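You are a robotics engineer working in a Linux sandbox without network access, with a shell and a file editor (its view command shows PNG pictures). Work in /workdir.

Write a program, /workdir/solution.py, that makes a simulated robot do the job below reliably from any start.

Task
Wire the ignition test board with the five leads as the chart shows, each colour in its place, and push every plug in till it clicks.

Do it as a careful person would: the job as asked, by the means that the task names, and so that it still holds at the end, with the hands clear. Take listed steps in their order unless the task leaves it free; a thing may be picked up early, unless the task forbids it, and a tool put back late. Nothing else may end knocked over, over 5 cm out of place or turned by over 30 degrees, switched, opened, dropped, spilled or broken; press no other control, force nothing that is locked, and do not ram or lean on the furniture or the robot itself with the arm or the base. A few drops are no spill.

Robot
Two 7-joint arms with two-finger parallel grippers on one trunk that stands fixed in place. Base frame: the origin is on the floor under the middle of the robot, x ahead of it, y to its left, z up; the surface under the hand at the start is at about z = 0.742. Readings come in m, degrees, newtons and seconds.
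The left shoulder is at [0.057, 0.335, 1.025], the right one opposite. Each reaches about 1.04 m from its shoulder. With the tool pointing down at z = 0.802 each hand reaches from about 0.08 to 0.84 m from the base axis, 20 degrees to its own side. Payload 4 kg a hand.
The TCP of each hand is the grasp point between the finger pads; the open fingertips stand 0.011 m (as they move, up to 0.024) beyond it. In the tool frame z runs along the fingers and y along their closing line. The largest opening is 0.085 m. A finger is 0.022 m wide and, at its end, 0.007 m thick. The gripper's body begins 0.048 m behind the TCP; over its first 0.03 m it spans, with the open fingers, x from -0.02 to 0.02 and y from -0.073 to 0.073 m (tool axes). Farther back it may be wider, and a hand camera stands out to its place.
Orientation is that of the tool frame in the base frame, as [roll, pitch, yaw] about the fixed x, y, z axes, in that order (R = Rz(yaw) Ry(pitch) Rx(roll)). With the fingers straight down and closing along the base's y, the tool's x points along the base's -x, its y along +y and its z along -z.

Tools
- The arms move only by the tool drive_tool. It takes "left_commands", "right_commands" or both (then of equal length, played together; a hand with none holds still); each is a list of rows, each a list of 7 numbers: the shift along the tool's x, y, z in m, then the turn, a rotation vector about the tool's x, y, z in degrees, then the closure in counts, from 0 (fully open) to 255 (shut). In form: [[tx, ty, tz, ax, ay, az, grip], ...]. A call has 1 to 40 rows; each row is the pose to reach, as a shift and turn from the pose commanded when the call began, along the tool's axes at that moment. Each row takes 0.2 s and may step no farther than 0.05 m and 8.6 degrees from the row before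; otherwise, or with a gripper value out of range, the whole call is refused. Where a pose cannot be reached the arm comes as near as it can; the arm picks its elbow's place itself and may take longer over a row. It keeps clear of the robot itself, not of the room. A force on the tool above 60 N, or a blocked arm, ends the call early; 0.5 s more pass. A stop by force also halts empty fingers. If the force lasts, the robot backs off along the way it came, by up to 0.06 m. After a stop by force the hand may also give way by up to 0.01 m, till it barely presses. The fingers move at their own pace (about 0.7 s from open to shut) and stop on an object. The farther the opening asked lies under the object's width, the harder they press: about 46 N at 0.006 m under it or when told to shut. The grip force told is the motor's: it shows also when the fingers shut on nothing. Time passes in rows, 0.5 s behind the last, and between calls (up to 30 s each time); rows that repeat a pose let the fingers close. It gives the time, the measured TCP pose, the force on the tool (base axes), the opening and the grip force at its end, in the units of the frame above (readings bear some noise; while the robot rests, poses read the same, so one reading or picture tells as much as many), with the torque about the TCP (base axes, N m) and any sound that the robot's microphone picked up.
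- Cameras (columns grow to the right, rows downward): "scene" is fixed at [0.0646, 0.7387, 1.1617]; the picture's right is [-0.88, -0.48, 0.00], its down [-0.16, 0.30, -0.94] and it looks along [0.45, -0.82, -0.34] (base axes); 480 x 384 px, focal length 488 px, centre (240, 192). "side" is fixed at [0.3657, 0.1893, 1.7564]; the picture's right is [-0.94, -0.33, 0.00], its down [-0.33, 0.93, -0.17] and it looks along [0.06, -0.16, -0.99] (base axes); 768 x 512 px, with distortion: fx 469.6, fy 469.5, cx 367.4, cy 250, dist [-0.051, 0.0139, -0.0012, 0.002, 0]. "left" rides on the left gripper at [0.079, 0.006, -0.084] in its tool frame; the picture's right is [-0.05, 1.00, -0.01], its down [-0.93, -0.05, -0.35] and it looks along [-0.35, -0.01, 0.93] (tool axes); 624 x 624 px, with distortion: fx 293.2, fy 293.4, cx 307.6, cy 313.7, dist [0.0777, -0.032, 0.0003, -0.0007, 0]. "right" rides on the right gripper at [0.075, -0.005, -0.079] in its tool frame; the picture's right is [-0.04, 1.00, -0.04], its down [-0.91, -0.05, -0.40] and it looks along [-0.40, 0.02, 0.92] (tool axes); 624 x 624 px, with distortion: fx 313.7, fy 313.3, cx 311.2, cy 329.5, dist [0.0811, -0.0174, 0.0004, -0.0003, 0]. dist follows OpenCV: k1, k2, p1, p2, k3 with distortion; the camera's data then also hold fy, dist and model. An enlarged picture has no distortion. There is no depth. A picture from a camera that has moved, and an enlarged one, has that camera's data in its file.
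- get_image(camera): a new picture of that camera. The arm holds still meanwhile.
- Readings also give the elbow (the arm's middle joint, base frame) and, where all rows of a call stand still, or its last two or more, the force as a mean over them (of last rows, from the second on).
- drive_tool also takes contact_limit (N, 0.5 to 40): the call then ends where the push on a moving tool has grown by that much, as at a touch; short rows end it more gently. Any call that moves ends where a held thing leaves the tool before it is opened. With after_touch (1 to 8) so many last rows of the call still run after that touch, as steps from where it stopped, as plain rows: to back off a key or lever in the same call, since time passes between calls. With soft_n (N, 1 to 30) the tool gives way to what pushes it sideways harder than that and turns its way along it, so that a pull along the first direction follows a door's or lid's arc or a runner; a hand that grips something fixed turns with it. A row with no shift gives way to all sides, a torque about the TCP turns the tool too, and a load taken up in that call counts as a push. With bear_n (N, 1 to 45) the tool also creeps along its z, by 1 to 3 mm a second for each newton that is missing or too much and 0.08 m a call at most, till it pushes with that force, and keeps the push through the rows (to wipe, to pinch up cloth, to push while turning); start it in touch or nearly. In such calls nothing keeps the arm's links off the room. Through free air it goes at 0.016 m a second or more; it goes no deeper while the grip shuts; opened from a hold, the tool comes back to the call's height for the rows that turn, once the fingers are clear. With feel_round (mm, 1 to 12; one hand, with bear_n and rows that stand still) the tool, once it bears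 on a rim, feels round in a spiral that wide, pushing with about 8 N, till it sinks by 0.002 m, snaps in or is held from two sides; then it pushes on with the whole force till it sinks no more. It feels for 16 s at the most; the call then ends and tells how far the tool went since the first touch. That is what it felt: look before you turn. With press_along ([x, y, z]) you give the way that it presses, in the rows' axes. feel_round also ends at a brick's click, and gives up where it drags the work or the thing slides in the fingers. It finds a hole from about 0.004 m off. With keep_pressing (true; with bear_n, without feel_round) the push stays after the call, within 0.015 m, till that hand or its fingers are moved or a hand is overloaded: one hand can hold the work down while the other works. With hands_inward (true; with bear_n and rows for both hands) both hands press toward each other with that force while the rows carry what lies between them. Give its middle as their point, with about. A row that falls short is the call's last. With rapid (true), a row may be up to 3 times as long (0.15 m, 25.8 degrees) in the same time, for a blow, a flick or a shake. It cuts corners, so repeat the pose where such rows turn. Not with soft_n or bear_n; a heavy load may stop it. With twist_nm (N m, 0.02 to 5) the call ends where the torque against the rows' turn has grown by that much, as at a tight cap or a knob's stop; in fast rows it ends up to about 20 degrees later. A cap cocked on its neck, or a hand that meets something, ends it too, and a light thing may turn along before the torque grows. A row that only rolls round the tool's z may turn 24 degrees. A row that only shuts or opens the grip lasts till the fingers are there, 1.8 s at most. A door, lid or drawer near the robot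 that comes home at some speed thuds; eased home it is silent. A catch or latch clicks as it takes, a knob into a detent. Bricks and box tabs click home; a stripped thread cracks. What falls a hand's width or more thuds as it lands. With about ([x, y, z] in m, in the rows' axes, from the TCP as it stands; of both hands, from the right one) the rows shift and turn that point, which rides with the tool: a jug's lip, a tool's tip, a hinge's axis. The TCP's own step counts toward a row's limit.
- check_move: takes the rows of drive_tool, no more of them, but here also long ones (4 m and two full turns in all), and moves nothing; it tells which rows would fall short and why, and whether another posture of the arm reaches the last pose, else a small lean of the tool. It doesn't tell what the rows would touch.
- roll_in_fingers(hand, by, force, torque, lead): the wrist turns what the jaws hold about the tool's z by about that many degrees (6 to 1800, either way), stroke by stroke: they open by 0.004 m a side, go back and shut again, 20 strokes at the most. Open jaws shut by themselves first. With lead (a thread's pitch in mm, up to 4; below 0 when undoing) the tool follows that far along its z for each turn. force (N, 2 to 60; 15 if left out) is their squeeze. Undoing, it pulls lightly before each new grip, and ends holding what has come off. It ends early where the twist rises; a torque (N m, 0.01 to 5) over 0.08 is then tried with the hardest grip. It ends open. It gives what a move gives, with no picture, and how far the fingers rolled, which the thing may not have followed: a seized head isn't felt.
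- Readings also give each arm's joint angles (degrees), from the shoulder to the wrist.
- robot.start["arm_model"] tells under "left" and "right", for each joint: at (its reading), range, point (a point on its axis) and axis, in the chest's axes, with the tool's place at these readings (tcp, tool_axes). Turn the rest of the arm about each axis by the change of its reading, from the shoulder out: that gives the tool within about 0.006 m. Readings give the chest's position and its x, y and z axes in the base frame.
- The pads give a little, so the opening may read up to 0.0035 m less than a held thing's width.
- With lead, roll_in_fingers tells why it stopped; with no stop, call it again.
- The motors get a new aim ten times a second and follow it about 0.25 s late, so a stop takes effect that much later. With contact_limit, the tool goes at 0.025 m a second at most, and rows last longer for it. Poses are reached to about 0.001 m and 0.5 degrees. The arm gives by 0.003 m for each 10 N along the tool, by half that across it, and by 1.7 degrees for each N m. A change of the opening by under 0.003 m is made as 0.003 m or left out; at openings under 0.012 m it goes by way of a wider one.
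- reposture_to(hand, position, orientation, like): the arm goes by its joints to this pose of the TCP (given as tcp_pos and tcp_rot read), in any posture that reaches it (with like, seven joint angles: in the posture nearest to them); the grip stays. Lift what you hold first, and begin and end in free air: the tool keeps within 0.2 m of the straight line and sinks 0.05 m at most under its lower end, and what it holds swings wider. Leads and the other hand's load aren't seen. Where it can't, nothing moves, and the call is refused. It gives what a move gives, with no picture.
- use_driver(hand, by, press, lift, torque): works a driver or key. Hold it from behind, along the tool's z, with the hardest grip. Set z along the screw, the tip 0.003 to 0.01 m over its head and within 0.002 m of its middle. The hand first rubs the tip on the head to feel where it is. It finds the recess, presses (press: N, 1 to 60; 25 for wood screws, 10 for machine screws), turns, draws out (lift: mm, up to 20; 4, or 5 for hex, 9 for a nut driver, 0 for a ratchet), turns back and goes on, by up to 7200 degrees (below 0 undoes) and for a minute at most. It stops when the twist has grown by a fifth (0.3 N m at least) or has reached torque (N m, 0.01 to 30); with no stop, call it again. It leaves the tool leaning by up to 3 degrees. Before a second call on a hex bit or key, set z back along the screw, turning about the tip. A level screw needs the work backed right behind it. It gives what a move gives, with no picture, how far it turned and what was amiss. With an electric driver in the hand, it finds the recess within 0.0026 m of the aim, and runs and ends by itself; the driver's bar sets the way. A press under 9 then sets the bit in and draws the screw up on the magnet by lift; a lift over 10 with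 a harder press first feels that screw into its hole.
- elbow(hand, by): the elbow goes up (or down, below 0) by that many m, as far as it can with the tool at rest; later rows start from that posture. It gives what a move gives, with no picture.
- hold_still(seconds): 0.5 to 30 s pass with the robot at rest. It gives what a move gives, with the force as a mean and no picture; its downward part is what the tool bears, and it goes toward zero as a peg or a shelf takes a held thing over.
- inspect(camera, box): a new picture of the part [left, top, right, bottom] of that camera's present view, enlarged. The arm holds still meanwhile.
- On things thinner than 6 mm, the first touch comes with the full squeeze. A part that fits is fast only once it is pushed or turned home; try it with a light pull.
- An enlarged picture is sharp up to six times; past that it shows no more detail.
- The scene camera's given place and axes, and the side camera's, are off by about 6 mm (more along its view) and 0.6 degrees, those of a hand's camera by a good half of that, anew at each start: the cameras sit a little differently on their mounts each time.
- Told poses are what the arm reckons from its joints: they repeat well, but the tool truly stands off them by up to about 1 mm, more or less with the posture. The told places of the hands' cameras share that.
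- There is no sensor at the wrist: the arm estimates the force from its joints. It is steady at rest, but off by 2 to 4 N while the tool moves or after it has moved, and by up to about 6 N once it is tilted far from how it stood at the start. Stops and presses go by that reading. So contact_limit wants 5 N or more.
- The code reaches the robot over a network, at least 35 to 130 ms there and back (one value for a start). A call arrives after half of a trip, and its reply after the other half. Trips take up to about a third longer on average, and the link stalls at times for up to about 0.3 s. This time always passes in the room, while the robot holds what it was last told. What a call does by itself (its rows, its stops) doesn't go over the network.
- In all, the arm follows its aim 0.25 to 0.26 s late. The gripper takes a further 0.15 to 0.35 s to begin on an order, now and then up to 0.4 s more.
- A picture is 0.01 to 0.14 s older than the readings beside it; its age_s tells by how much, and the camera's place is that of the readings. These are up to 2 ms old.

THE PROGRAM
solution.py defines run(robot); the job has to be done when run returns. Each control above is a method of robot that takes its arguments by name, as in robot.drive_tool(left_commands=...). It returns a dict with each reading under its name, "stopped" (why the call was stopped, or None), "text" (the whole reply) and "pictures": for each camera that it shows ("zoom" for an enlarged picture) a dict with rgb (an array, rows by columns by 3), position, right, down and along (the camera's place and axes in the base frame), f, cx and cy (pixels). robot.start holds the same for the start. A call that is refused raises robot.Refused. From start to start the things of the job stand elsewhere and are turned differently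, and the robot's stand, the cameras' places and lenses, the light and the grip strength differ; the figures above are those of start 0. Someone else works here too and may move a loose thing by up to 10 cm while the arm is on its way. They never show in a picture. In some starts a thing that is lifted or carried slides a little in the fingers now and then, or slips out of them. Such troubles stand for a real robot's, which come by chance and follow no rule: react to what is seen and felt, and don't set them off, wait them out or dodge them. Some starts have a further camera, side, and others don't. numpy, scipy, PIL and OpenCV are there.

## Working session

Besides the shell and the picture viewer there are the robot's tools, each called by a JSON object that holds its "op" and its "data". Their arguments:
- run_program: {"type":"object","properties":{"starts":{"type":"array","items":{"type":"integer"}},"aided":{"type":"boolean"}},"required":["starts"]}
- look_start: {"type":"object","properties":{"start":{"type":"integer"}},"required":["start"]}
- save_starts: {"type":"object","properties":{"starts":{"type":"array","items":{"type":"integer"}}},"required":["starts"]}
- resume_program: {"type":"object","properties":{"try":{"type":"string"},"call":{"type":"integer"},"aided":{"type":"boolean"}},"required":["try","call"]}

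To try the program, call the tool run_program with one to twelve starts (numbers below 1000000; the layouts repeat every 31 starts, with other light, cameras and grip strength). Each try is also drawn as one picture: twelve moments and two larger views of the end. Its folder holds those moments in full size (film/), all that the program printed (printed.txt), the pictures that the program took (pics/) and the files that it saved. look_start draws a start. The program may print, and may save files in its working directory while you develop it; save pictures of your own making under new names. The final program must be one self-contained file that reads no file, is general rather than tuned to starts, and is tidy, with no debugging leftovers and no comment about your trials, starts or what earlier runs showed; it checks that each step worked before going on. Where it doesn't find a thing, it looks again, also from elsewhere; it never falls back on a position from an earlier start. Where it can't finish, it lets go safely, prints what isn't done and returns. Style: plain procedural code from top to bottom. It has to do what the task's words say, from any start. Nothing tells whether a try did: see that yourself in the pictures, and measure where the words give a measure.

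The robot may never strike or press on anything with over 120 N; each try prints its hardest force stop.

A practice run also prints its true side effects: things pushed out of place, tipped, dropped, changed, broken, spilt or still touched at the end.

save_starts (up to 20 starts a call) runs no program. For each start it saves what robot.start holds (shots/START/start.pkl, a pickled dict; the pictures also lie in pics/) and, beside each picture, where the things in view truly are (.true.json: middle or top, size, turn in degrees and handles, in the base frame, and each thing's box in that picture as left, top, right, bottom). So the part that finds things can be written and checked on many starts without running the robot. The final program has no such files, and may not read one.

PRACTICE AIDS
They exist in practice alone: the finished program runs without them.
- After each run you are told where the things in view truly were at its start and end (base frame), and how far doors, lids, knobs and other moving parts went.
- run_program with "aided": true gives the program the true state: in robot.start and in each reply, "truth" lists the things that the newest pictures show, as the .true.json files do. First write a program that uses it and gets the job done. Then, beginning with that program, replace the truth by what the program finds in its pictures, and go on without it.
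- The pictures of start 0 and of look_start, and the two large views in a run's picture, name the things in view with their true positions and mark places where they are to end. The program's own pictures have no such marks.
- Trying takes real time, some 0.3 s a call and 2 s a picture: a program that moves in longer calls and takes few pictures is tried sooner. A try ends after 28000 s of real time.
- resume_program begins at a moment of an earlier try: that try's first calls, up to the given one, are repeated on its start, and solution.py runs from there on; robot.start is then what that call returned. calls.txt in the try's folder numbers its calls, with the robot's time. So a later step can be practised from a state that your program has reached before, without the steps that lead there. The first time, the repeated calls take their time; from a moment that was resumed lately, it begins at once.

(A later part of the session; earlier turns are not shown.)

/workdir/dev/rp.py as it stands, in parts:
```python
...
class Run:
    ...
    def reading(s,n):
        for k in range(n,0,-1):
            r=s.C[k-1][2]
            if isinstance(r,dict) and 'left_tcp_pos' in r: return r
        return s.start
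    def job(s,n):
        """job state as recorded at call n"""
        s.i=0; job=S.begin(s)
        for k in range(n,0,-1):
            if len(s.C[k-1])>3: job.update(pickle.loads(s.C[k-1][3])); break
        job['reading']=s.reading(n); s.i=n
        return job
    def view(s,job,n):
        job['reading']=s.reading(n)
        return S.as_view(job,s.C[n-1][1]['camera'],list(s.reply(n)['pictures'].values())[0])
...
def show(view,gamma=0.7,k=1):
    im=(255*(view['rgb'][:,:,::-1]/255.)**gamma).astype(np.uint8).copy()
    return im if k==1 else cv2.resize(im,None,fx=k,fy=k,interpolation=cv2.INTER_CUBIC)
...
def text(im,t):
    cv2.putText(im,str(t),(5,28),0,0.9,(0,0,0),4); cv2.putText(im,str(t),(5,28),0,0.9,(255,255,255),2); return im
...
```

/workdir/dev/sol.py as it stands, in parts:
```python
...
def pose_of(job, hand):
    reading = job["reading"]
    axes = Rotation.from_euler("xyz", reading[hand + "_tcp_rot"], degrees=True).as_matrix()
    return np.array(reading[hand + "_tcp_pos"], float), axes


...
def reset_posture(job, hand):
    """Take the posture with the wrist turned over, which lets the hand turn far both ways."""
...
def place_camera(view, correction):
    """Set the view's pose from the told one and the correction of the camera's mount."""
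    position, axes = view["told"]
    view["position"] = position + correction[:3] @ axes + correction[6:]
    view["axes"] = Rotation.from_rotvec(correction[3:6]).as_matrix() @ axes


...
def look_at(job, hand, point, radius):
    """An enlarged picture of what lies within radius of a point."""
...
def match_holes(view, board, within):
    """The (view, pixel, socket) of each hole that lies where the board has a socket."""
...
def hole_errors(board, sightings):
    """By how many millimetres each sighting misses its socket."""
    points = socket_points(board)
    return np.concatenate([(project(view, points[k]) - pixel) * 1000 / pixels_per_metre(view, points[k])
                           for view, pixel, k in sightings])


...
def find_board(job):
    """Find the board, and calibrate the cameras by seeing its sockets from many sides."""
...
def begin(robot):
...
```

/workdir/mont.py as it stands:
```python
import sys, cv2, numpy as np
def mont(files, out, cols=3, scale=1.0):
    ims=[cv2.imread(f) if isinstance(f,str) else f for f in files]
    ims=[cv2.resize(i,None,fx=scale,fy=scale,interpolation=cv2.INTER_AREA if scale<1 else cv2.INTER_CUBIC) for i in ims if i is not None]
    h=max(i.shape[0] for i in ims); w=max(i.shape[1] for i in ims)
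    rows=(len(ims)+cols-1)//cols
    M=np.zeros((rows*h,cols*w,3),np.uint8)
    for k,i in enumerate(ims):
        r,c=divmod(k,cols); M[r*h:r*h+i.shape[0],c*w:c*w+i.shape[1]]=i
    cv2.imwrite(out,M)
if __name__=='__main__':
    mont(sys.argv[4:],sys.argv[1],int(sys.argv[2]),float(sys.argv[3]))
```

{"op": "run_program", "data": {"starts": [0,1,2,3,4,5,6,7,8,9,10,11], "aided": true}}

```text
start 0: the program ran to its end; ended at 91 s after 66 calls; force stops 0; side effects: none; picture: runs/008_start0/film.png
truly, at the start (base frame, m): red lead middle [0.447, 0.058, 0.745]; red plug middle [0.577, 0.094, 0.748], turned -74.0 degrees; red plug middle [0.536, 0.003, 0.748], turned -82.0 degrees; orange lead middle [0.367, -0.211, 0.745]; orange plug middle [0.503, -0.196, 0.748], turned -88.0 degrees; orange plug middle [0.452, -0.268, 0.748], turned -102.0 degrees; green lead middle [0.489, 0.264, 0.746]; green plug middle [0.597, 0.312, 0.748], turned -79.0 degrees; green plug middle [0.607, 0.261, 0.748], turned -78.0 degrees; blue lead middle [0.406, -0.11, 0.745]; blue plug middle [0.512, -0.047, 0.748], turned -65.0 degrees; blue plug middle [0.511, -0.086, 0.748], turned -66.0 degrees; yellow lead middle [0.46, 0.251, 0.749]; yellow plug middle [0.548, 0.187, 0.749], turned -160.0 degrees; yellow plug middle [0.512, 0.144, 0.748], turned -128.0 degrees; ignition test board middle [0.664, -0.002, 0.823], turned -103.0 degrees
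truly, at the end (base frame, m): red lead middle [0.447, 0.058, 0.745]; red plug middle [0.577, 0.094, 0.748], turned -74.0 degrees; red plug middle [0.536, 0.003, 0.748], turned -82.0 degrees; orange lead middle [0.367, -0.211, 0.745]; orange plug middle [0.503, -0.196, 0.748], turned -88.0 degrees; orange plug middle [0.452, -0.268, 0.748], turned -102.0 degrees; green lead middle [0.489, 0.264, 0.746]; green plug middle [0.597, 0.312, 0.748], turned -79.0 degrees; green plug middle [0.607, 0.261, 0.748], turned -78.0 degrees; blue lead middle [0.406, -0.11, 0.745]; blue plug middle [0.512, -0.047, 0.748], turned -65.0 degrees; blue plug middle [0.511, -0.086, 0.748], turned -66.0 degrees; yellow lead middle [0.46, 0.251, 0.749]; yellow plug middle [0.548, 0.187, 0.749], turned -160.0 degrees; yellow plug middle [0.512, 0.144, 0.748], turned -128.0 degrees; ignition test board middle [0.664, -0.002, 0.823], turned -103.0 degrees

start 1: the program ran to its end; ended at 97 s after 66 calls; force stops 0; side effects: none; picture: runs/008_start1/film.png
truly, at the start (base frame, m): red lead middle [0.484, 0.102, 0.749]; red plug middle [0.595, 0.079, 0.753], turned -129.0 degrees; red plug middle [0.57, 0.006, 0.753], turned -122.0 degrees; orange lead middle [0.434, -0.14, 0.75]; orange plug middle [0.542, -0.137, 0.753], turned -105.0 degrees; orange plug middle [0.553, -0.183, 0.753], turned -101.0 degrees; green lead middle [0.411, 0.333, 0.749]; green plug middle [0.542, 0.286, 0.753], turned -108.0 degrees; green plug middle [0.464, 0.257, 0.753], turned -106.0 degrees; blue lead middle [0.455, -0.081, 0.75]; blue plug middle [0.573, -0.036, 0.753], turned -79.0 degrees; blue plug middle [0.566, -0.084, 0.753], turned -80.0 degrees; yellow lead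 middle [0.394, 0.185, 0.749]; yellow plug middle [0.433, 0.203, 0.753], turned -140.0 degrees; yellow plug middle [0.539, 0.2, 0.753], turned -97.0 degrees; dowel sleeve middle [0.366, 0.472, 0.764], turned -53.0 degrees
truly, at the end (base frame, m): red lead middle [0.484, 0.102, 0.749]; red plug middle [0.595, 0.079, 0.753], turned -129.0 degrees; red plug middle [0.57, 0.006, 0.753], turned -122.0 degrees; orange lead middle [0.434, -0.14, 0.75]; orange plug middle [0.542, -0.137, 0.753], turned -105.0 degrees; orange plug middle [0.553, -0.183, 0.753], turned -101.0 degrees; green lead middle [0.411, 0.333, 0.749]; green plug middle [0.542, 0.286, 0.753], turned -108.0 degrees; green plug middle [0.464, 0.257, 0.753], turned -106.0 degrees; blue lead middle [0.455, -0.081, 0.75]; blue plug middle [0.573, -0.036, 0.753], turned -79.0 degrees; blue plug middle [0.566, -0.084, 0.753], turned -80.0 degrees; yellow lead middle [0.394, 0.185, 0.749]; yellow plug middle [0.433, 0.203, 0.753], turned -140.0 degrees; yellow plug middle [0.539, 0.2, 0.753], turned -97.0 degrees; ignition test board middle [0.69, 0.088, 0.832], turned -82.0 degrees

start 2: the program ran to its end; ended at 89 s after 66 calls; force stops 0; side effects: none; picture: runs/008_start2/film.png
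truly, at the start (base frame, m): red lead middle [0.428, -0.086, 0.746]; red plug middle [0.525, -0.127, 0.748], turned -133.0 degrees; red plug middle [0.513, -0.174, 0.748], turned -138.0 degrees; orange lead middle [0.323, -0.304, 0.744]; orange plug middle [0.455, -0.298, 0.748], turned -102.0 degrees; orange plug middle [0.41, -0.34, 0.748], turned -88.0 degrees; green lead middle [0.466, 0.043, 0.744]; green plug middle [0.549, 0.146, 0.748], turned -39.0 degrees; green plug middle [0.568, 0.054, 0.748], turned -38.0 degrees; blue lead middle [0.416, -0.176, 0.744]; blue plug middle [0.485, -0.276, 0.748], turned -161.0 degrees; blue plug middle [0.451, -0.27, 0.748], turned -132.0 degrees; yellow lead middle [0.399, -0.019, 0.745]; yellow plug middle [0.529, -0.029, 0.748], turned -103.0 degrees; yellow plug middle [0.481, -0.031, 0.748], turned -82.0 degrees; plug cap middle [0.557, 0.279, 0.774], turned -131.0 degrees
truly, at the end (base frame, m): red lead middle [0.428, -0.086, 0.746]; red plug middle [0.525, -0.127, 0.748], turned -133.0 degrees; red plug middle [0.513, -0.174, 0.748], turned -138.0 degrees; orange lead middle [0.323, -0.304, 0.744]; orange plug middle [0.455, -0.298, 0.748], turned -102.0 degrees; orange plug middle [0.41, -0.34, 0.748], turned -88.0 degrees; green lead middle [0.466, 0.043, 0.744]; green plug middle [0.549, 0.146, 0.748], turned -39.0 degrees; green plug middle [0.568, 0.054, 0.748], turned -38.0 degrees; blue lead middle [0.416, -0.176, 0.744]; blue plug middle [0.485, -0.276, 0.748], turned -161.0 degrees; blue plug middle [0.451, -0.27, 0.748], turned -132.0 degrees; yellow lead middle [0.399, -0.019, 0.745]; yellow plug middle [0.529, -0.029, 0.748], turned -103.0 degrees; yellow plug middle [0.481, -0.031, 0.748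], turned -82.0 degrees; ignition test board middle [0.613, -0.134, 0.816], turned -97.0 degrees

start 3: the program ran to its end; ended at 91 s after 66 calls; force stops 0; side effects: none; picture: runs/008_start3/film.png
truly, at the start (base frame, m): red lead middle [0.365, -0.181, 0.751]; red plug middle [0.457, -0.115, 0.754], turned -48.0 degrees; red plug middle [0.477, -0.177, 0.754], turned -96.0 degrees; orange lead middle [0.373, -0.369, 0.75]; orange plug middle [0.456, -0.362, 0.754], turned -121.0 degrees; orange plug middle [0.503, -0.407, 0.754], turned -107.0 degrees; green lead middle [0.429, 0.043, 0.752]; green plug middle [0.532, 0.101, 0.754], turned -61.0 degrees; green plug middle [0.543, 0.049, 0.754], turned -75.0 degrees; blue lead middle [0.374, -0.308, 0.752]; blue plug middle [0.459, -0.223, 0.754], turned -70.0 degrees; blue plug middle [0.498, -0.342, 0.754], turned -100.0 degrees; yellow lead middle [0.433, -0.009, 0.75]; yellow plug middle [0.549, -0.009, 0.754], turned -88.0 degrees; yellow plug middle [0.531, -0.075, 0.754], turned -114.0 degrees; plug cap middle [0.549, 0.308, 0.781], turned -141.0 degrees
truly, at the end (base frame, m): red lead middle [0.365, -0.181, 0.751]; red plug middle [0.457, -0.115, 0.754], turned -48.0 degrees; red plug middle [0.477, -0.177, 0.754], turned -96.0 degrees; orange lead middle [0.373, -0.369, 0.75]; orange plug middle [0.456, -0.362, 0.754], turned -121.0 degrees; orange plug middle [0.503, -0.407, 0.754], turned -107.0 degrees; green lead middle [0.429, 0.043, 0.752]; green plug middle [0.532, 0.101, 0.754], turned -61.0 degrees; green plug middle [0.543, 0.049, 0.754], turned -75.0 degrees; blue lead middle [0.374, -0.308, 0.752]; blue plug middle [0.459, -0.223, 0.754], turned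 -70.0 degrees; blue plug middle [0.498, -0.342, 0.754], turned -100.0 degrees; yellow lead middle [0.433, -0.009, 0.75]; yellow plug middle [0.549, -0.009, 0.754], turned -88.0 degrees; yellow plug middle [0.531, -0.075, 0.754], turned -114.0 degrees; ignition test board middle [0.667, -0.17, 0.826], turned -94.0 degrees

start 4: the program ran to its end; ended at 86 s after 66 calls; force stops 0; side effects: none; picture: runs/008_start4/film.png
truly, at the start (base frame, m): red lead middle [0.484, 0.0, 0.749]; red plug middle [0.549, 0.074, 0.752], turned -84.0 degrees; red plug middle [0.619, 0.018, 0.752], turned -73.0 degrees; orange lead middle [0.48, -0.163, 0.749]; orange plug middle [0.605, -0.184, 0.752], turned -99.0 degrees; orange plug middle [0.556, -0.231, 0.752], turned -147.0 degrees; green lead middle [0.428, 0.285, 0.749]; green plug middle [0.558, 0.342, 0.752], turned -76.0 degrees; green plug middle [0.502, 0.285, 0.752], turned -43.0 degrees; blue lead middle [0.481, -0.153, 0.751]; blue plug middle [0.572, -0.083, 0.752], turned -72.0 degrees; blue plug middle [0.595, -0.13, 0.753], turned -45.0 degrees; yellow lead middle [0.396, 0.138, 0.749]; yellow plug middle [0.457, 0.196, 0.752], turned -110.0 degrees; yellow plug middle [0.541, 0.116, 0.752], turned -101.0 degrees; dowel sleeve middle [0.38, 0.443, 0.763], turned -69.0 degrees
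truly, at the end (base frame, m): red lead middle [0.484, 0.0, 0.749]; red plug middle [0.549, 0.074, 0.752], turned -84.0 degrees; red plug middle [0.619, 0.018, 0.752], turned -73.0 degrees; orange lead middle [0.48, -0.163, 0.749]; orange plug middle [0.605, -0.184, 0.752], turned -99.0 degrees; orange plug middle [0.556, -0.231, 0.752], turned -147.0 degrees; green lead middle [0.428, 0.285, 0.749]; green plug middle [0.558, 0.342, 0.752], turned -76.0 degrees; green plug middle [0.502, 0.285, 0.752], turned -43.0 degrees; blue lead middle [0.481, -0.153, 0.751]; blue plug middle [0.572, -0.083, 0.752], turned -72.0 degrees; blue plug middle [0.595, -0.13, 0.753], turned -45.0 degrees; yellow lead middle [0.396, 0.138, 0.749]; yellow plug middle [0.457, 0.196, 0.752], turned -110.0 degrees; yellow plug middle [0.541, 0.116, 0.752], turned -101.0 degrees; ignition test board middle [0.704, 0.042, 0.827], turned -86.0 degrees

start 5: the program ran to its end; ended at 95 s after 66 calls; force stops 0; side effects: none; picture: runs/008_start5/film.png
truly, at the start (base frame, m): red lead middle [0.447, 0.155, 0.75]; red plug middle [0.523, 0.224, 0.754], turned -76.0 degrees; red plug middle [0.57, 0.193, 0.754], turned -51.0 degrees; orange lead middle [0.468, -0.126, 0.75]; orange plug middle [0.542, -0.018, 0.754], turned -50.0 degrees; orange plug middle [0.573, -0.095, 0.754], turned -36.0 degrees; green lead middle [0.322, 0.389, 0.75]; green plug middle [0.459, 0.417, 0.754], turned -107.0 degrees; green plug middle [0.387, 0.343, 0.754], turned -40.0 degrees; blue lead middle [0.474, 0.044, 0.75]; blue plug middle [0.596, 0.067, 0.754], turned -77.0 degrees; blue plug middle [0.571, 0.03, 0.754], turned -53.0 degrees; yellow lead middle [0.375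, 0.288, 0.75]; yellow plug middle [0.47, 0.368, 0.754], turned -56.0 degrees; yellow plug middle [0.495, 0.272, 0.754], turned -104.0 degrees; dowel sleeve middle [0.429, 0.609, 0.765], turned -40.0 degrees
truly, at the end (base frame, m): red lead middle [0.447, 0.155, 0.75]; red plug middle [0.523, 0.224, 0.754], turned -76.0 degrees; red plug middle [0.57, 0.193, 0.754], turned -51.0 degrees; orange lead middle [0.468, -0.126, 0.75]; orange plug middle [0.542, -0.018, 0.754], turned -50.0 degrees; orange plug middle [0.573, -0.095, 0.754], turned -36.0 degrees; green lead middle [0.322, 0.389, 0.75]; green plug middle [0.459, 0.417, 0.754], turned -107.0 degrees; green plug middle [0.387, 0.343, 0.754], turned -40.0 degrees; blue lead middle [0.474, 0.044, 0.75]; blue plug middle [0.596, 0.067, 0.754], turned -77.0 degrees; blue plug middle [0.571, 0.03, 0.754], turned -53.0 degrees; yellow lead middle [0.375, 0.288, 0.75]; yellow plug middle [0.47, 0.368, 0.754], turned -56.0 degrees; yellow plug middle [0.495, 0.272, 0.754], turned -104.0 degrees; ignition test board middle [0.679, 0.124, 0.832], turned -80.0 degrees

start 6: the program ran to its end; ended at 93 s after 66 calls; force stops 0; side effects: none; picture: runs/008_start6/film.png
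truly, at the start (base frame, m): red lead middle [0.5, -0.046, 0.737]; red plug middle [0.601, 0.027, 0.741], turned -71.0 degrees; red plug middle [0.595, -0.039, 0.741], turned -65.0 degrees; orange lead middle [0.488, -0.283, 0.737]; orange plug middle [0.6, -0.22, 0.741], turned -76.0 degrees; orange plug middle [0.594, -0.303, 0.741], turned -70.0 degrees; green lead middle [0.397, 0.101, 0.737]; green plug middle [0.504, 0.146, 0.741], turned -80.0 degrees; green plug middle [0.513, 0.095, 0.741], turned -80.0 degrees; blue lead middle [0.553, -0.166, 0.737]; blue plug middle [0.626, -0.119, 0.741], turned -47.0 degrees; blue plug middle [0.662, -0.1, 0.741], turned -42.0 degrees; yellow lead middle [0.477, 0.121, 0.739]; yellow plug middle [0.588, 0.146, 0.741], turned -90.0 degrees; yellow plug middle [0.588, 0.094, 0.741], turned -90.0 degrees; dowel sleeve middle [0.509, 0.362, 0.752], turned -22.0 degrees
truly, at the end (base frame, m): red lead middle [0.5, -0.046, 0.737]; red plug middle [0.601, 0.027, 0.741], turned -71.0 degrees; red plug middle [0.595, -0.039, 0.741], turned -65.0 degrees; orange lead middle [0.488, -0.283, 0.737]; orange plug middle [0.6, -0.22, 0.741], turned -76.0 degrees; orange plug middle [0.594, -0.303, 0.741], turned -70.0 degrees; green lead middle [0.397, 0.101, 0.737]; green plug middle [0.504, 0.146, 0.741], turned -80.0 degrees; green plug middle [0.513, 0.095, 0.741], turned -80.0 degrees; blue lead middle [0.553, -0.166, 0.737]; blue plug middle [0.626, -0.119, 0.741], turned -47.0 degrees; blue plug middle [0.662, -0.1, 0.741], turned -42.0 degrees; yellow lead middle [0.477, 0.121, 0.739]; yellow plug middle [0.588, 0.146, 0.741], turned -90.0 degrees; yellow plug middle [0.588, 0.094, 0.741], turned -90.0 degrees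; ignition test board middle [0.746, -0.031, 0.81], turned -79.0 degrees

start 7: the program ran to its end; ended at 92 s after 66 calls; force stops 0; side effects: none; picture: runs/008_start7/film.png
truly, at the start (base frame, m): red lead middle [0.402, 0.039, 0.734]; red plug middle [0.512, 0.069, 0.737], turned -109.0 degrees; red plug middle [0.503, -0.037, 0.737], turned -133.0 degrees; orange lead middle [0.427, -0.271, 0.734]; orange plug middle [0.506, -0.182, 0.737], turned -66.0 degrees; orange plug middle [0.553, -0.265, 0.737], turned -71.0 degrees; green lead middle [0.384, 0.237, 0.734]; green plug middle [0.496, 0.208, 0.737], turned -127.0 degrees; green plug middle [0.456, 0.138, 0.737], turned -147.0 degrees; blue lead middle [0.373, -0.152, 0.734]; blue plug middle [0.458, -0.088, 0.737], turned -87.0 degrees; blue plug middle [0.487, -0.119, 0.737], turned -79.0 degrees; yellow lead middle [0.319, 0.078, 0.734]; yellow plug middle [0.438, 0.117, 0.737], turned -114.0 degrees; yellow plug middle [0.408, -0.027, 0.737], turned -119.0 degrees; dowel sleeve middle [0.418, 0.423, 0.749], turned -48.0 degrees
truly, at the end (base frame, m): red lead middle [0.402, 0.039, 0.734]; red plug middle [0.512, 0.069, 0.737], turned -109.0 degrees; red plug middle [0.503, -0.037, 0.737], turned -133.0 degrees; orange lead middle [0.427, -0.271, 0.734]; orange plug middle [0.506, -0.182, 0.737], turned -66.0 degrees; orange plug middle [0.553, -0.265, 0.737], turned -71.0 degrees; green lead middle [0.384, 0.237, 0.734]; green plug middle [0.496, 0.208, 0.737], turned -127.0 degrees; green plug middle [0.456, 0.138, 0.737], turned -147.0 degrees; blue lead middle [0.373, -0.152, 0.734]; blue plug middle [0.458, -0.088, 0.737], turned -87.0 degrees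; blue plug middle [0.487, -0.119, 0.737], turned -79.0 degrees; yellow lead middle [0.319, 0.078, 0.734]; yellow plug middle [0.438, 0.117, 0.737], turned -114.0 degrees; yellow plug middle [0.408, -0.027, 0.737], turned -119.0 degrees; ignition test board middle [0.66, 0.047, 0.809], turned -85.0 degrees

start 8: the program ran to its end; ended at 93 s after 66 calls; force stops 0; side effects: none; picture: runs/008_start8/film.png
truly, at the start (base frame, m): red lead middle [0.337, -0.037, 0.752]; red plug middle [0.456, -0.072, 0.755], turned -131.0 degrees; red plug middle [0.405, -0.066, 0.755], turned -47.0 degrees; orange lead middle [0.353, -0.276, 0.752]; orange plug middle [0.456, -0.319, 0.755], turned -126.0 degrees; orange plug middle [0.452, -0.336, 0.755], turned -110.0 degrees; green lead middle [0.422, 0.215, 0.752]; green plug middle [0.528, 0.215, 0.755], turned -135.0 degrees; green plug middle [0.519, 0.13, 0.755], turned -125.0 degrees; blue lead middle [0.338, -0.139, 0.752]; blue plug middle [0.428, -0.118, 0.755], turned -98.0 degrees; blue plug middle [0.467, -0.153, 0.755], turned -101.0 degrees; yellow lead middle [0.385, 0.102, 0.752]; yellow plug middle [0.475, 0.061, 0.755], turned -154.0 degrees; yellow plug middle [0.465, 0.001, 0.755], turned -127.0 degrees; ignition test board middle [0.617, -0.048, 0.826], turned -97.0 degrees
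truly, at the end (base frame, m): red lead middle [0.337, -0.037, 0.752]; red plug middle [0.456, -0.072, 0.755], turned -131.0 degrees; red plug middle [0.405, -0.066, 0.755], turned -47.0 degrees; orange lead middle [0.353, -0.276, 0.752]; orange plug middle [0.456, -0.319, 0.755], turned -126.0 degrees; orange plug middle [0.452, -0.336, 0.755], turned -110.0 degrees; green lead middle [0.422, 0.215, 0.752]; green plug middle [0.528, 0.215, 0.755], turned -135.0 degrees; green plug middle [0.519, 0.13, 0.755], turned -125.0 degrees; blue lead middle [0.338, -0.139, 0.752]; blue plug middle [0.428, -0.118, 0.755], turned -98.0 degrees; blue plug middle [0.467, -0.153, 0.755], turned -101.0 degrees; yellow lead middle [0.385, 0.102, 0.752]; yellow plug middle [0.475, 0.061, 0.755], turned -154.0 degrees; yellow plug middle [0.465, 0.001, 0.755], turned -127.0 degrees; ignition test board middle [0.617, -0.048, 0.826], turned -97.0 degrees

start 9: the program ran to its end; ended at 99 s after 71 calls; force stops 0; side effects: none; picture: runs/008_start9/film.png
truly, at the start (base frame, m): red lead middle [0.353, -0.156, 0.738]; red plug middle [0.458, -0.133, 0.741], turned -68.0 degrees; red plug middle [0.459, -0.113, 0.741], turned -68.0 degrees; orange lead middle [0.302, -0.359, 0.737]; orange plug middle [0.424, -0.325, 0.741], turned -84.0 degrees; orange plug middle [0.403, -0.414, 0.741], turned -102.0 degrees; green lead middle [0.417, 0.053, 0.739]; green plug middle [0.518, 0.082, 0.741], turned -97.0 degrees; green plug middle [0.537, 0.028, 0.741], turned -81.0 degrees; blue lead middle [0.377, -0.221, 0.737]; blue plug middle [0.492, -0.21, 0.741], turned -97.0 degrees; blue plug middle [0.485, -0.261, 0.741], turned -97.0 degrees; yellow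 lead middle [0.407, 0.014, 0.737]; yellow plug middle [0.502, -0.05, 0.741], turned -127.0 degrees; yellow plug middle [0.491, -0.059, 0.741], turned -122.0 degrees; dowel sleeve middle [0.442, 0.297, 0.753], turned -85.0 degrees
truly, at the end (base frame, m): red lead middle [0.353, -0.156, 0.738]; red plug middle [0.458, -0.133, 0.741], turned -68.0 degrees; red plug middle [0.459, -0.113, 0.741], turned -68.0 degrees; orange lead middle [0.302, -0.359, 0.737]; orange plug middle [0.424, -0.325, 0.741], turned -84.0 degrees; orange plug middle [0.403, -0.414, 0.741], turned -102.0 degrees; green lead middle [0.417, 0.053, 0.739]; green plug middle [0.518, 0.082, 0.741], turned -97.0 degrees; green plug middle [0.537, 0.028, 0.741], turned -81.0 degrees; blue lead middle [0.377, -0.221, 0.737]; blue plug middle [0.492, -0.21, 0.741], turned -97.0 degrees; blue plug middle [0.485, -0.261, 0.741], turned -97.0 degrees; yellow lead middle [0.407, 0.014, 0.737]; yellow plug middle [0.502, -0.05, 0.741], turned -127.0 degrees; yellow plug middle [0.491, -0.059, 0.741], turned -122.0 degrees; ignition test board middle [0.634, -0.23, 0.809], turned -94.0 degrees

start 10: the program ran to its end; ended at 92 s after 66 calls; force stops 0; side effects: none; picture: runs/008_start10/film.png
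truly, at the start (base frame, m): red lead middle [0.364, -0.095, 0.738]; red plug middle [0.472, -0.032, 0.739], turned -76.0 degrees; red plug middle [0.474, -0.087, 0.739], turned -69.0 degrees; orange lead middle [0.474, -0.344, 0.735]; orange plug middle [0.541, -0.258, 0.739], turned -51.0 degrees; orange plug middle [0.613, -0.344, 0.739], turned -87.0 degrees; green lead middle [0.361, 0.265, 0.735]; green plug middle [0.486, 0.323, 0.739], turned -68.0 degrees; green plug middle [0.442, 0.154, 0.739], turned -133.0 degrees; blue lead middle [0.421, -0.177, 0.737]; blue plug middle [0.527, -0.163, 0.739], turned -44.0 degrees; blue plug middle [0.522, -0.219, 0.739], turned -97.0 degrees; yellow lead middle [0.392, 0.074, 0.735]; yellow plug middle [0.518, 0.144, 0.739], turned -69.0 degrees; yellow plug middle [0.486, 0.043, 0.739], turned -68.0 degrees; ignition test board middle [0.661, 0.008, 0.818], turned -82.0 degrees
truly, at the end (base frame, m): red lead middle [0.364, -0.095, 0.738]; red plug middle [0.472, -0.032, 0.739], turned -76.0 degrees; red plug middle [0.474, -0.087, 0.739], turned -69.0 degrees; orange lead middle [0.474, -0.344, 0.735]; orange plug middle [0.541, -0.258, 0.739], turned -51.0 degrees; orange plug middle [0.613, -0.344, 0.739], turned -87.0 degrees; green lead middle [0.361, 0.265, 0.735]; green plug middle [0.486, 0.323, 0.739], turned -68.0 degrees; green plug middle [0.442, 0.154, 0.739], turned -133.0 degrees; blue lead middle [0.421, -0.177, 0.737]; blue plug middle [0.527, -0.163, 0.739], turned -44.0 degrees; blue plug middle [0.522, -0.219, 0.739], turned -97.0 degrees; yellow lead middle [0.392, 0.074, 0.735]; yellow plug middle [0.518, 0.144, 0.739], turned -69.0 degrees; yellow plug middle [0.486, 0.043, 0.739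], turned -68.0 degrees; ignition test board middle [0.661, 0.008, 0.818], turned -82.0 degrees

start 11: the program ran to its end; ended at 96 s after 66 calls; force stops 0; side effects: none; picture: runs/008_start11/film.png
truly, at the start (base frame, m): red lead middle [0.365, -0.026, 0.746]; red plug middle [0.49, -0.044, 0.749], turned -109.0 degrees; red plug middle [0.452, -0.084, 0.749], turned -102.0 degrees; orange lead middle [0.331, -0.197, 0.745]; orange plug middle [0.436, -0.253, 0.749], turned -122.0 degrees; orange plug middle [0.413, -0.271, 0.749], turned -128.0 degrees; green lead middle [0.351, 0.176, 0.746]; green plug middle [0.47, 0.196, 0.749], turned -92.0 degrees; green plug middle [0.458, 0.159, 0.749], turned -81.0 degrees; blue lead middle [0.386, -0.106, 0.746]; blue plug middle [0.497, -0.14, 0.749], turned -117.0 degrees; blue plug middle [0.473, -0.186, 0.749], turned -121.0 degrees; yellow lead middle [0.393, 0.115, 0.746]; yellow plug middle [0.504, 0.101, 0.749], turned -113.0 degrees; yellow plug middle [0.495, 0.049, 0.749], turned -113.0 degrees; ignition test board middle [0.627, -0.032, 0.821], turned -102.0 degrees
truly, at the end (base frame, m): red lead middle [0.365, -0.026, 0.746]; red plug middle [0.49, -0.044, 0.749], turned -109.0 degrees; red plug middle [0.452, -0.084, 0.749], turned -102.0 degrees; orange lead middle [0.331, -0.197, 0.745]; orange plug middle [0.436, -0.253, 0.749], turned -122.0 degrees; orange plug middle [0.413, -0.271, 0.749], turned -128.0 degrees; green lead middle [0.351, 0.176, 0.746]; green plug middle [0.47, 0.196, 0.749], turned -92.0 degrees; green plug middle [0.458, 0.159, 0.749], turned -81.0 degrees; blue lead middle [0.386, -0.106, 0.746]; blue plug middle [0.497, -0.14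, 0.749], turned -117.0 degrees; blue plug middle [0.473, -0.186, 0.749], turned -121.0 degrees; yellow lead middle [0.393, 0.115, 0.746]; yellow plug middle [0.504, 0.101, 0.749], turned -113.0 degrees; yellow plug middle [0.495, 0.049, 0.749], turned -113.0 degrees; ignition test board middle [0.627, -0.032, 0.821], turned -102.0 degrees
```

```bash
cd /workdir && for s in 0 1 2 3 4 5 6 7 8 9 10 11; do grep -h 'board\|touch' runs/008_start$s/log.txt | cut -c1-75 | sed 's/touch \([a-z]*\) \[[^]]*\]/\1/' | tr '\n' ' '; echo; done; python3 - <<'E'
import sys; sys.path.insert(0,'dev')
from rp import *
ims=[]
for s in (0,3,7,10):
    R=Run('008_start%d'%s); job=R.job(60)
    for n in (5,6,7,8):
        ims.append(text(show(R.view(job,n)),(s,n)))
mont(ims,'v/a.png',4,0.55)
E
```

```text
[46] board [  0.5987  -0.0126   0.7424 -12.8509   1.0075] err 0.1620 69 {'l [57] left 0.0005 [-0.8  0.8  0.5] [64] right 0.0002 [1.8 0.2 1.1] 
[46] board [0.6291 0.0526 0.7473 7.6196 1.0691] err 0.0649 44 {'left': arra [57] left 0.0001 [0.6 1.5 1.3] [64] right -0.0001 [0.6 0.  2.4] 
[46] board [ 0.5547 -0.1501  0.7424 -7.4005  0.9282] err 0.2035 75 {'left': [57] left 0.0002 [0.6 0.6 1.6] [64] right 0.0003 [0.4 3.  0.8] 
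[46] board [ 0.6058 -0.1912  0.7484 -4.4054  0.974 ] err 0.2281 68 {'left': [57] left 0.0006 [1.8 0.3 0.6] [64] right 0.0004 [-1.   0.1  3.2] 
[46] board [0.6368 0.014  0.7407 4.2199 1.0059] err 0.4513 44 {'left': arra [57] left 0.0050 [1.3 0.1 2. ] [64] right 0.0058 [-1.1  1.1  1.5] 
[46] board [ 0.6211  0.0874  0.7475 10.0439  1.052 ] err 0.1669 66 {'left': [57] left 0.0010 [-0.1  0.7  1.4] [64] right 0.0010 [-0.7 -1.3  3.8] 
[46] board [ 0.6951 -0.0649  0.7356 10.6195  0.9387] err 0.2412 73 {'left': [57] left 0.0000 [-0.4  2.  -1.8] [64] right 0.0001 [ 0.4 -0.4  1.4] 
[46] board [0.6029 0.0171 0.7303 4.7396 0.9796] err 0.4475 70 {'left': arra [57] left 0.0011 [-0.8  0.4  1.3] [64] right 0.0016 [-0.6  2.8  0.3] 
[46] board [ 0.5559 -0.0647  0.7495 -7.0514  0.9694] err 0.1522 70 {'left': [57] left 0.0004 [-0.9  0.9 -0.2] [64] right 0.0004 [-0.6  1.   1.2] 
[51] board [ 0.5777 -0.25    0.7355 -3.6494  0.9257] err 0.1704 70 {'left': [62] left -0.0001 [1.1 0.8 0.4] [69] right 0.0005 [-0.7 -1.3  0.8] 
[46] board [ 0.6    -0.0268  0.7327  7.8551  1.0676] err 0.2081 68 {'left': [57] left 0.0005 [ 1.3 -1.4  2.6] [64] right 0.0004 [-0.2  0.3  1.7] 
[46] board [  0.5635  -0.0443   0.7434 -11.8145   0.9854] err 0.0903 55 {'l [57] left 0.0001 [ 0.1 -0.1  1.6] [64] right 0.0002 [0.2 1.5 1. ] 
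```

View /workdir/v/a.png

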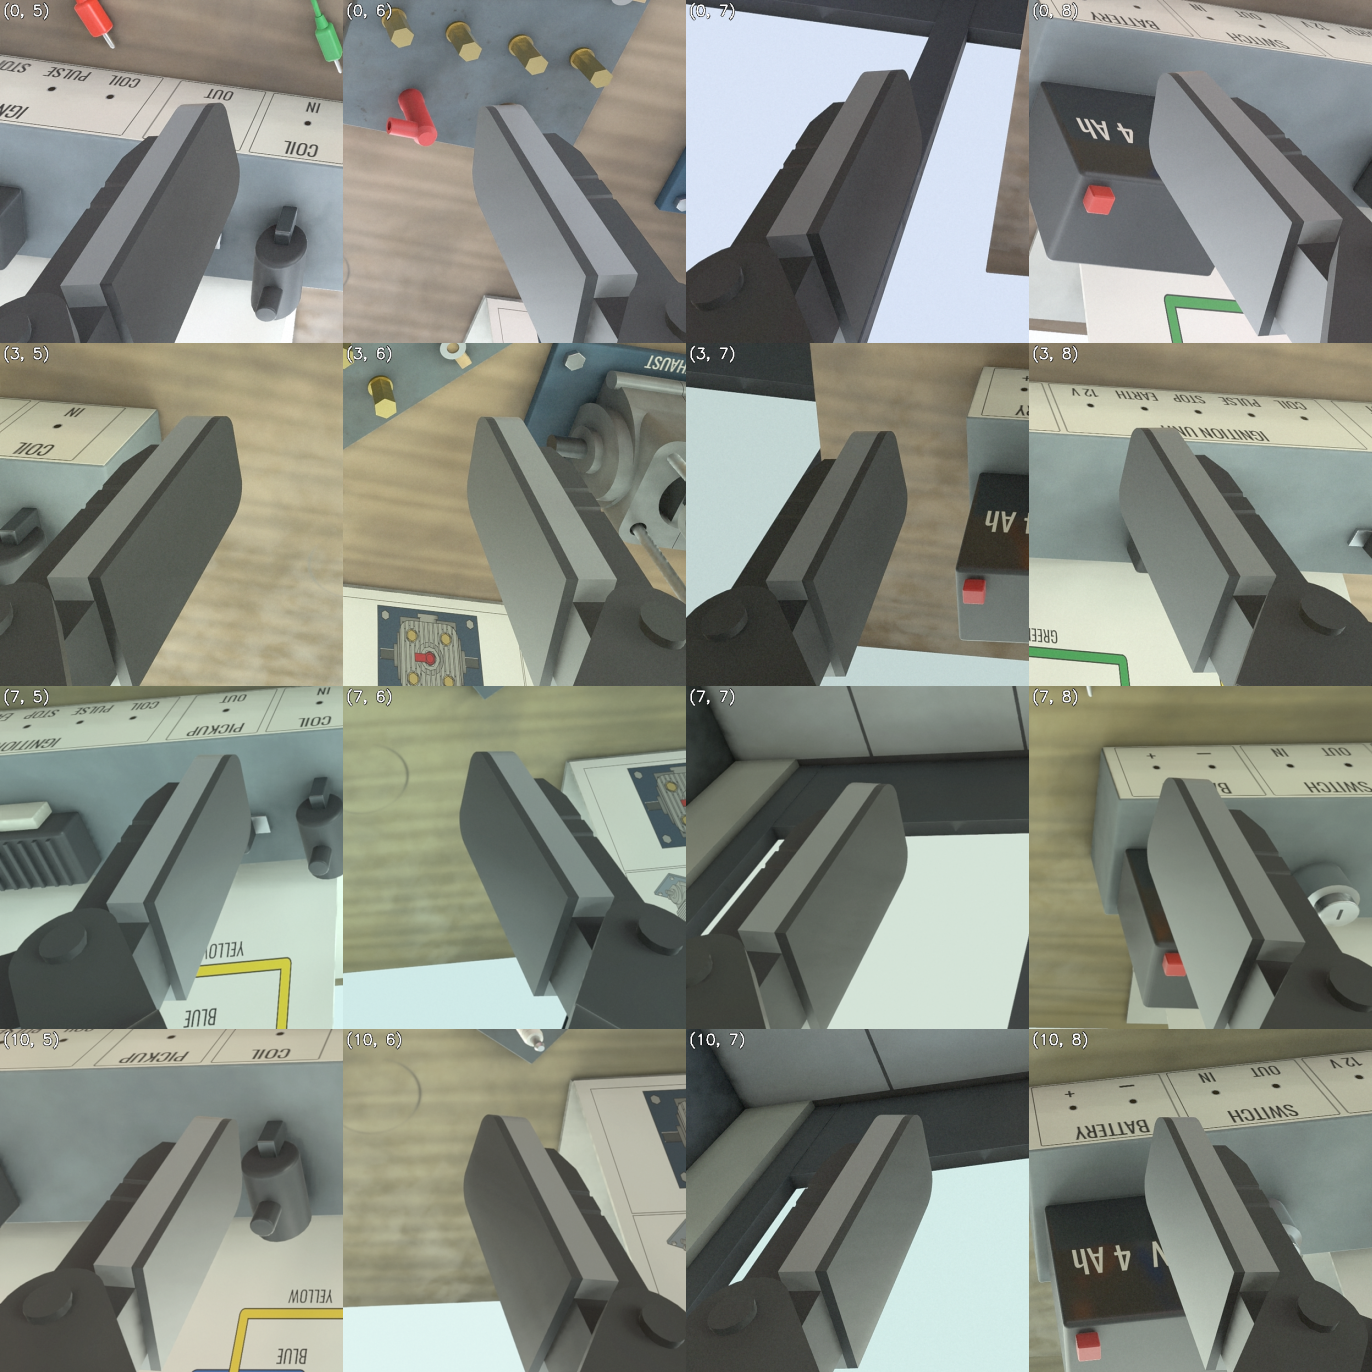

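```bash
cd /workdir && cat > t/res.py <<'E'
import sys; sys.path.insert(0,'dev')
from rp import *
def cal(s):
    R=Run('008_start%d'%s); job=S.begin(R)
    for h in S.SIDES: S.reset_posture(job,h)
    pads=[]
    for hand in S.SIDES:
        tcp, axes = S.pose_of(job, hand)
        for side in (-1, 1): pads.append(S.look_at(job, hand, tcp + axes @ [0.004, side * 0.046, -0.008], 0.03))
    keep=[]; old=S.adjust
    def adj(job,b,sg):
        e=old(job,b,sg); keep.append((list(sg),job['board'].copy(),e)); return e
    S.adjust=adj; S.find_board(job); S.adjust=old
    return R,job,keep,pads
if __name__=='__main__':
  for s in (4,7,0):
    R,job,keep,pads=cal(s)
    print(s,[(k[1],round(k[2],2)) for k in keep],job['correction'])
    sg=keep[-1][0]; e=S.hole_errors(job['board'],sg).reshape(-1,2)
    ids=[]
    for v,_,_ in sg:
        if id(v) not in ids: ids.append(id(v))
    for i in ids:
        m=[j for j,x in enumerate(sg) if id(x[0])==i]
        print(' ',sg[m[0]][0]['hand'][0],' '.join('%d(%.2f,%.2f)'%(sg[j][2],*e[j]) for j in m))
E
python3 t/res.py
```

```text
4 [(array([0.6222, 0.0132, 0.7581, 4.5675, 0.96  ]), np.float64(0.02)), (array([0.6368, 0.014 , 0.7407, 4.2199, 1.0059]), np.float64(0.45))] {'left': array([ 0.0044, -0.0091,  0.0089,  0.002 ,  0.0043, -0.0045, -0.0005, -0.0002, -0.0003]), 'right': array([ 0.0005, -0.0083, -0.0064,  0.0092,  0.0036, -0.004 ,  0.0005,  0.0002,  0.0003])}
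  l 7(0.05,-0.02) 8(0.05,-0.02) 9(0.03,-0.04) 10(0.01,-0.04)
  l 2(-0.02,0.03) 3(-0.00,0.03) 4(0.02,0.01) 5(0.05,0.00) 6(0.06,0.01) 7(0.08,-0.00) 8(0.08,-0.02)
  l 0(-0.22,0.09) 1(-0.14,0.08) 2(-0.08,0.06)
  r 10(0.14,0.02)
  r 4(-0.07,0.06) 5(-0.09,0.07) 6(-0.09,0.05) 7(-0.06,0.04) 8(-0.03,0.03) 9(0.04,0.03) 10(0.10,0.03)
  r 0(0.29,0.04) 1(0.10,0.05) 2(0.01,0.06) 3(-0.05,0.05) 4(-0.06,0.05)
  r 3(-18.78,-11.37)
  r 5(0.45,0.03) 6(0.10,0.03) 7(-0.39,0.05) 8(-0.70,0.06) 9(-1.11,0.07)
  r 6(0.21,-0.10) 7(0.46,-0.17) 8(0.76,-0.19)
  l 1(0.63,-0.11) 2(0.11,-0.04) 3(-0.22,0.00) 4(-0.56,0.03) 5(-0.93,0.06)
  l 2(-0.00,-0.07) 3(0.20,-0.04) 4(0.39,-0.02)
7 [(array([0.605 , 0.018 , 0.7287, 4.6055, 0.9877]), np.float64(0.06)), (array([0.6029, 0.0171, 0.7303, 4.7396, 0.9796]), np.float64(0.45))] {'left': array([-0.002 ,  0.0004, -0.0035,  0.0027, -0.0065, -0.004 ,  0.0001, -0.0004,  0.0004]), 'right': array([ 0.0003, -0.0007,  0.0051, -0.0039, -0.0003, -0.0005, -0.0001,  0.0004, -0.0004])}
  l 7(-0.01,0.00) 8(0.00,-0.01) 9(0.03,-0.05) 10(0.05,-0.10)
  l 1(-0.07,0.08) 2(-0.07,0.02) 3(-0.05,-0.01) 4(-0.06,-0.03) 5(-0.04,-0.04) 6(-0.01,-0.08) 7(-0.01,-0.11)
  l 0(-0.19,0.15) 1(-0.17,0.11)
  r 10(-0.15,-0.06)
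  r 4(-0.12,0.02) 6(-0.16,0.03) 5(-0.15,0.03) 8(-0.13,0.04) 7(-0.15,0.02) 10(-0.02,0.04) 9(-0.08,0.04)
  r 0(0.57,-0.01) 1(0.31,-0.00) 2(0.12,0.01) 4(0.00,-0.00) 3(0.04,0.00) 5(-0.04,0.00)
  r 5(-0.84,-0.04) 6(-0.71,-0.01) 7(-0.54,0.03) 8(-0.41,0.05)
  r 4(-0.07,0.02) 5(-0.06,-0.01) 6(-0.03,-0.03) 7(0.04,-0.04) 8(0.10,-0.02) 9(0.27,0.04)
  r 5(-0.20,0.08) 6(-0.11,0.08) 7(0.03,0.05) 8(0.21,0.05)
  r 5(0.00,-0.08) 6(0.08,-0.10) 7(0.14,-0.08) 8(0.18,-0.07)
  r 6(0.65,-0.00) 7(0.64,-0.01) 8(0.70,-0.04)
  l 2(-0.32,-0.45) 3(-0.20,-0.40) 4(-0.10,-0.35) 5(-0.03,-0.29)
  l 1(0.01,0.30) 2(0.15,0.55) 3(0.26,0.71) 4(0.39,0.89) 5(0.57,1.10)
  l 2(-0.44,-0.34) 3(-0.35,-0.36) 4(-0.29,-0.37) 5(-0.26,-0.37)
  l 1(0.19,-0.03) 2(0.25,0.01) 3(0.31,0.03) 4(0.38,0.03) 5(0.46,0.03) 6(0.56,0.02)
  l 2(-0.31,0.10) 3(-0.14,0.19) 4(0.01,0.26)
0 [(array([  0.5967,  -0.0109,   0.7448, -12.8587,   1.01  ]), np.float64(0.03)), (array([  0.5987,  -0.0126,   0.7424, -12.8509,   1.0075]), np.float64(0.16))] {'left': array([-0.0016, -0.0028,  0.0049, -0.0017, -0.0027, -0.    ,  0.0001,  0.0001,  0.    ]), 'right': array([-0.0013,  0.0039,  0.0034, -0.0032,  0.0032, -0.0022, -0.0001, -0.0001, -0.    ])}
  l 10(0.04,0.09) 9(-0.00,0.08) 8(-0.03,0.06) 7(-0.06,0.05) 6(-0.07,0.01)
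  l 6(-0.07,0.08) 5(-0.07,0.06) 4(-0.06,0.06) 3(-0.03,0.05) 2(0.00,0.03) 1(0.09,0.04)
  l 1(0.16,-0.01) 0(0.26,-0.03)
  r 10(0.01,-0.06) 9(-0.00,-0.05) 8(-0.04,-0.02)
  r 8(-0.02,-0.03) 7(-0.04,-0.03) 6(-0.04,-0.01) 5(-0.04,-0.01) 4(-0.06,0.01) 3(-0.04,0.02)
  r 3(-0.05,0.00) 2(-0.04,0.01) 1(-0.02,0.02) 0(0.03,0.07)
  r 5(0.08,-0.02) 6(0.04,-0.02) 7(-0.02,-0.02) 8(-0.02,-0.02)
  r 5(0.13,0.06) 6(0.11,0.06) 7(0.12,0.08) 8(0.11,0.09) 9(0.14,0.15)
  r 5(-0.17,0.05) 6(-0.16,-0.00) 7(-0.16,-0.07) 8(-0.14,-0.11)
  r 5(0.16,0.01) 6(0.11,0.00) 7(0.06,-0.00) 8(0.05,-0.05) 9(0.07,-0.13)
  r 6(-0.02,0.02) 7(-0.08,0.00) 8(-0.07,-0.02)
  l 2(0.24,-0.02) 3(0.17,-0.03) 4(0.15,-0.03) 5(0.14,-0.01)
  l 1(-0.28,-0.29) 2(-0.18,-0.19) 3(-0.16,-0.13) 4(-0.12,-0.09) 5(-0.09,-0.04)
  l 2(0.27,-0.03) 3(0.19,-0.05) 4(0.08,-0.06) 5(0.04,-0.09)
  l 1(-0.13,0.23) 2(-0.16,0.16) 3(-0.13,0.07) 4(-0.12,0.01) 5(-0.07,-0.08) 6(-0.02,-0.18)
  l 2(0.12,0.10) 3(0.02,0.08) 4(-0.06,0.03)
```

```bash
cd /workdir && cat > t/res2.py <<'E'
import sys; sys.path.insert(0,'dev'); sys.path.insert(0,'t')
from rp import *
from scipy.optimize import least_squares
from scipy.spatial.transform import Rotation
def load(s):
    R=Run('008_start%d'%s); job=R.job(55)
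    ns=[n for n in R.files if R.C[n-1][0]=='inspect']
    views=[R.view(job,n) for n in ns]
    for v,n in zip(views,ns): v['n']=n; v['q']=R.reading(n)[v['hand']+'_joint angles']; v['f0']=v['focal'].copy(); v['age']=R.C[n-1][2]['pictures']['zoom'].get('age_s')
    return R,job,views[:4],views[4:-2],views[-2:]
if __name__=='__main__':
  for s in (7,6,3,0):
    R,job,pads,views,_=load(s)
    sg=sum([S.match_holes(v,job['board'],0.006) for v in views],[])
    for mode in ('base','f','trans','rot','both'):
        def err(x):
            b=x[:5]; sp=np.array([0.004]*3+[0.007]*3+[0.0006]*3); c={'left':x[5:14]*sp,'right':x[14:23]*sp}
            for i,v in enumerate(views):
                cc=c[v['hand']].copy(); d=x[25+6*i:31+6*i]
                if mode in('trans','both'): cc[6:]+=d[:3]*0.0006
                if mode in('rot','both'): cc[3:6]+=d[3:]*0.002
                S.place_camera(v,cc)
                v['focal']=v['f0']*(1+(0.01*x[23+(v['hand']=='right')] if mode=='f' else 0))
            return np.r_[S.hole_errors(b,sg)/0.05,x[5:]]
        f=least_squares(err,np.r_[job['board'],np.zeros(20+6*len(views))],x_scale='jac',max_nfev=12)
        print(s,mode,'rms %.3f'%(f.fun[:2*len(sg)].std()*0.05),f.x[:5],f.x[5:8]*4,f.x[14:17]*4,f.x[23:25], 'chi %.0f'%(f.x[25:]**2).sum())
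E
python3 t/res2.py
```

```text
7 base rms 0.268 [0.6029 0.017  0.7304 4.7129 0.9795] [-2.1548  0.5572 -3.4489] [ 0.2497 -0.5089  5.0492] [0. 0.] chi 0
7 f rms 0.256 [0.6028 0.017  0.7301 4.7057 0.9813] [-2.0325  0.2289 -3.8911] [ 0.4477 -0.8451  6.8615] [ 0.0422 -0.7552] chi 0
7 trans rms 0.028 [0.603  0.0166 0.7314 4.4972 0.9783] [-2.1849  1.8886 -3.2867] [ 0.5837 -0.7812  5.2015] [-0.  0.] chi 13
7 rot rms 0.021 [0.6034 0.0162 0.7307 4.5424 0.9778] [-2.3985  1.6096 -2.3269] [-0.0072 -0.8799  6.0913] [ 0. -0.] chi 23
7 both rms 0.006 [0.6031 0.0165 0.7311 4.5807 0.9786] [-2.4461  1.8578 -3.1791] [ 0.2029 -0.7165  5.4048] [-0.  0.] chi 9
6 base rms 0.135 [ 0.6951 -0.0649  0.7356 10.6272  0.9388] [ 3.7392 -0.0697 -7.2404] [ 0.3372 -0.7713 -6.8336] [0. 0.] chi 0
6 f rms 0.127 [ 0.6951 -0.0649  0.7353 10.6597  0.9403] [ 3.8001 -0.2559 -7.5536] [ 0.1915 -0.6989 -5.8387] [ 0.0225 -0.436 ] chi 0
6 trans rms 0.019 [ 0.6952 -0.0649  0.7352 10.6899  0.9374] [ 2.8749 -0.0041 -6.1962] [ 0.0657 -0.638  -6.3503] [-0. -0.] chi 6
6 rot rms 0.017 [ 0.6948 -0.065   0.7357 10.5758  0.9374] [ 3.322   0.295  -7.0697] [ 0.4765 -0.7567 -6.5096] [0. 0.] chi 7
6 both rms 0.009 [ 0.6951 -0.065   0.735  10.5919  0.9372] [ 3.2348 -0.3758 -5.9653] [ 0.3474 -0.8826 -6.1785] [ 0. -0.] chi 4
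3 base rms 0.132 [ 0.6058 -0.1912  0.7484 -4.4058  0.974 ] [-1.1751  3.3649  2.397 ] [ 0.7936 -0.9597 -1.4539] [0. 0.] chi 0
3 f rms 0.122 [ 0.6057 -0.1913  0.7482 -4.3465  0.975 ] [-1.5987  3.448   3.246 ] [ 0.3948 -0.9133 -0.299 ] [-0.4511 -0.4975] chi 0
3 trans rms 0.020 [ 0.6058 -0.1905  0.7479 -4.5013  0.9731] [-0.3782  3.1251  3.6357] [ 1.9606 -0.7421 -1.0812] [ 0. -0.] chi 7
3 rot rms 0.012 [ 0.6059 -0.1902  0.7481 -4.3931  0.973 ] [-0.95    2.9911  3.4327] [ 2.2209 -0.6536 -1.    ] [ 0. -0.] chi 10
3 both rms 0.007 [ 0.6058 -0.1905  0.7483 -4.4189  0.9731] [-0.6653  2.9564  3.3371] [ 1.5313 -0.5063 -1.4186] [ 0. -0.] chi 5
0 base rms 0.098 [  0.5987  -0.0126   0.7424 -12.8519   1.0075] [-1.6498 -2.8001  4.9088] [-1.3046  3.9145  3.4541] [0. 0.] chi 0
0 f rms 0.096 [  0.5987  -0.0126   0.7422 -12.8462   1.0085] [-1.6688 -2.8149  5.5066] [-1.3635  3.7775  3.5438] [-0.2694 -0.0832] chi 0
0 trans rms 0.013 [  0.5987  -0.0127   0.742  -12.907    1.0082] [-1.6326 -2.2737  4.6383] [-1.4838  3.8539  3.3843] [-0. -0.] chi 3
0 rot rms 0.011 [  0.5989  -0.0128   0.7417 -12.9849   1.0083] [-1.4464 -2.1827  5.0302] [-1.3233  3.5698  3.699 ] [-0. -0.] chi 4
0 both rms 0.006 [  0.5987  -0.0127   0.7422 -12.9162   1.0088] [-1.5975 -2.2207  4.3693] [-1.5732  3.8229  3.1302] [-0.  0.] chi 2
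```

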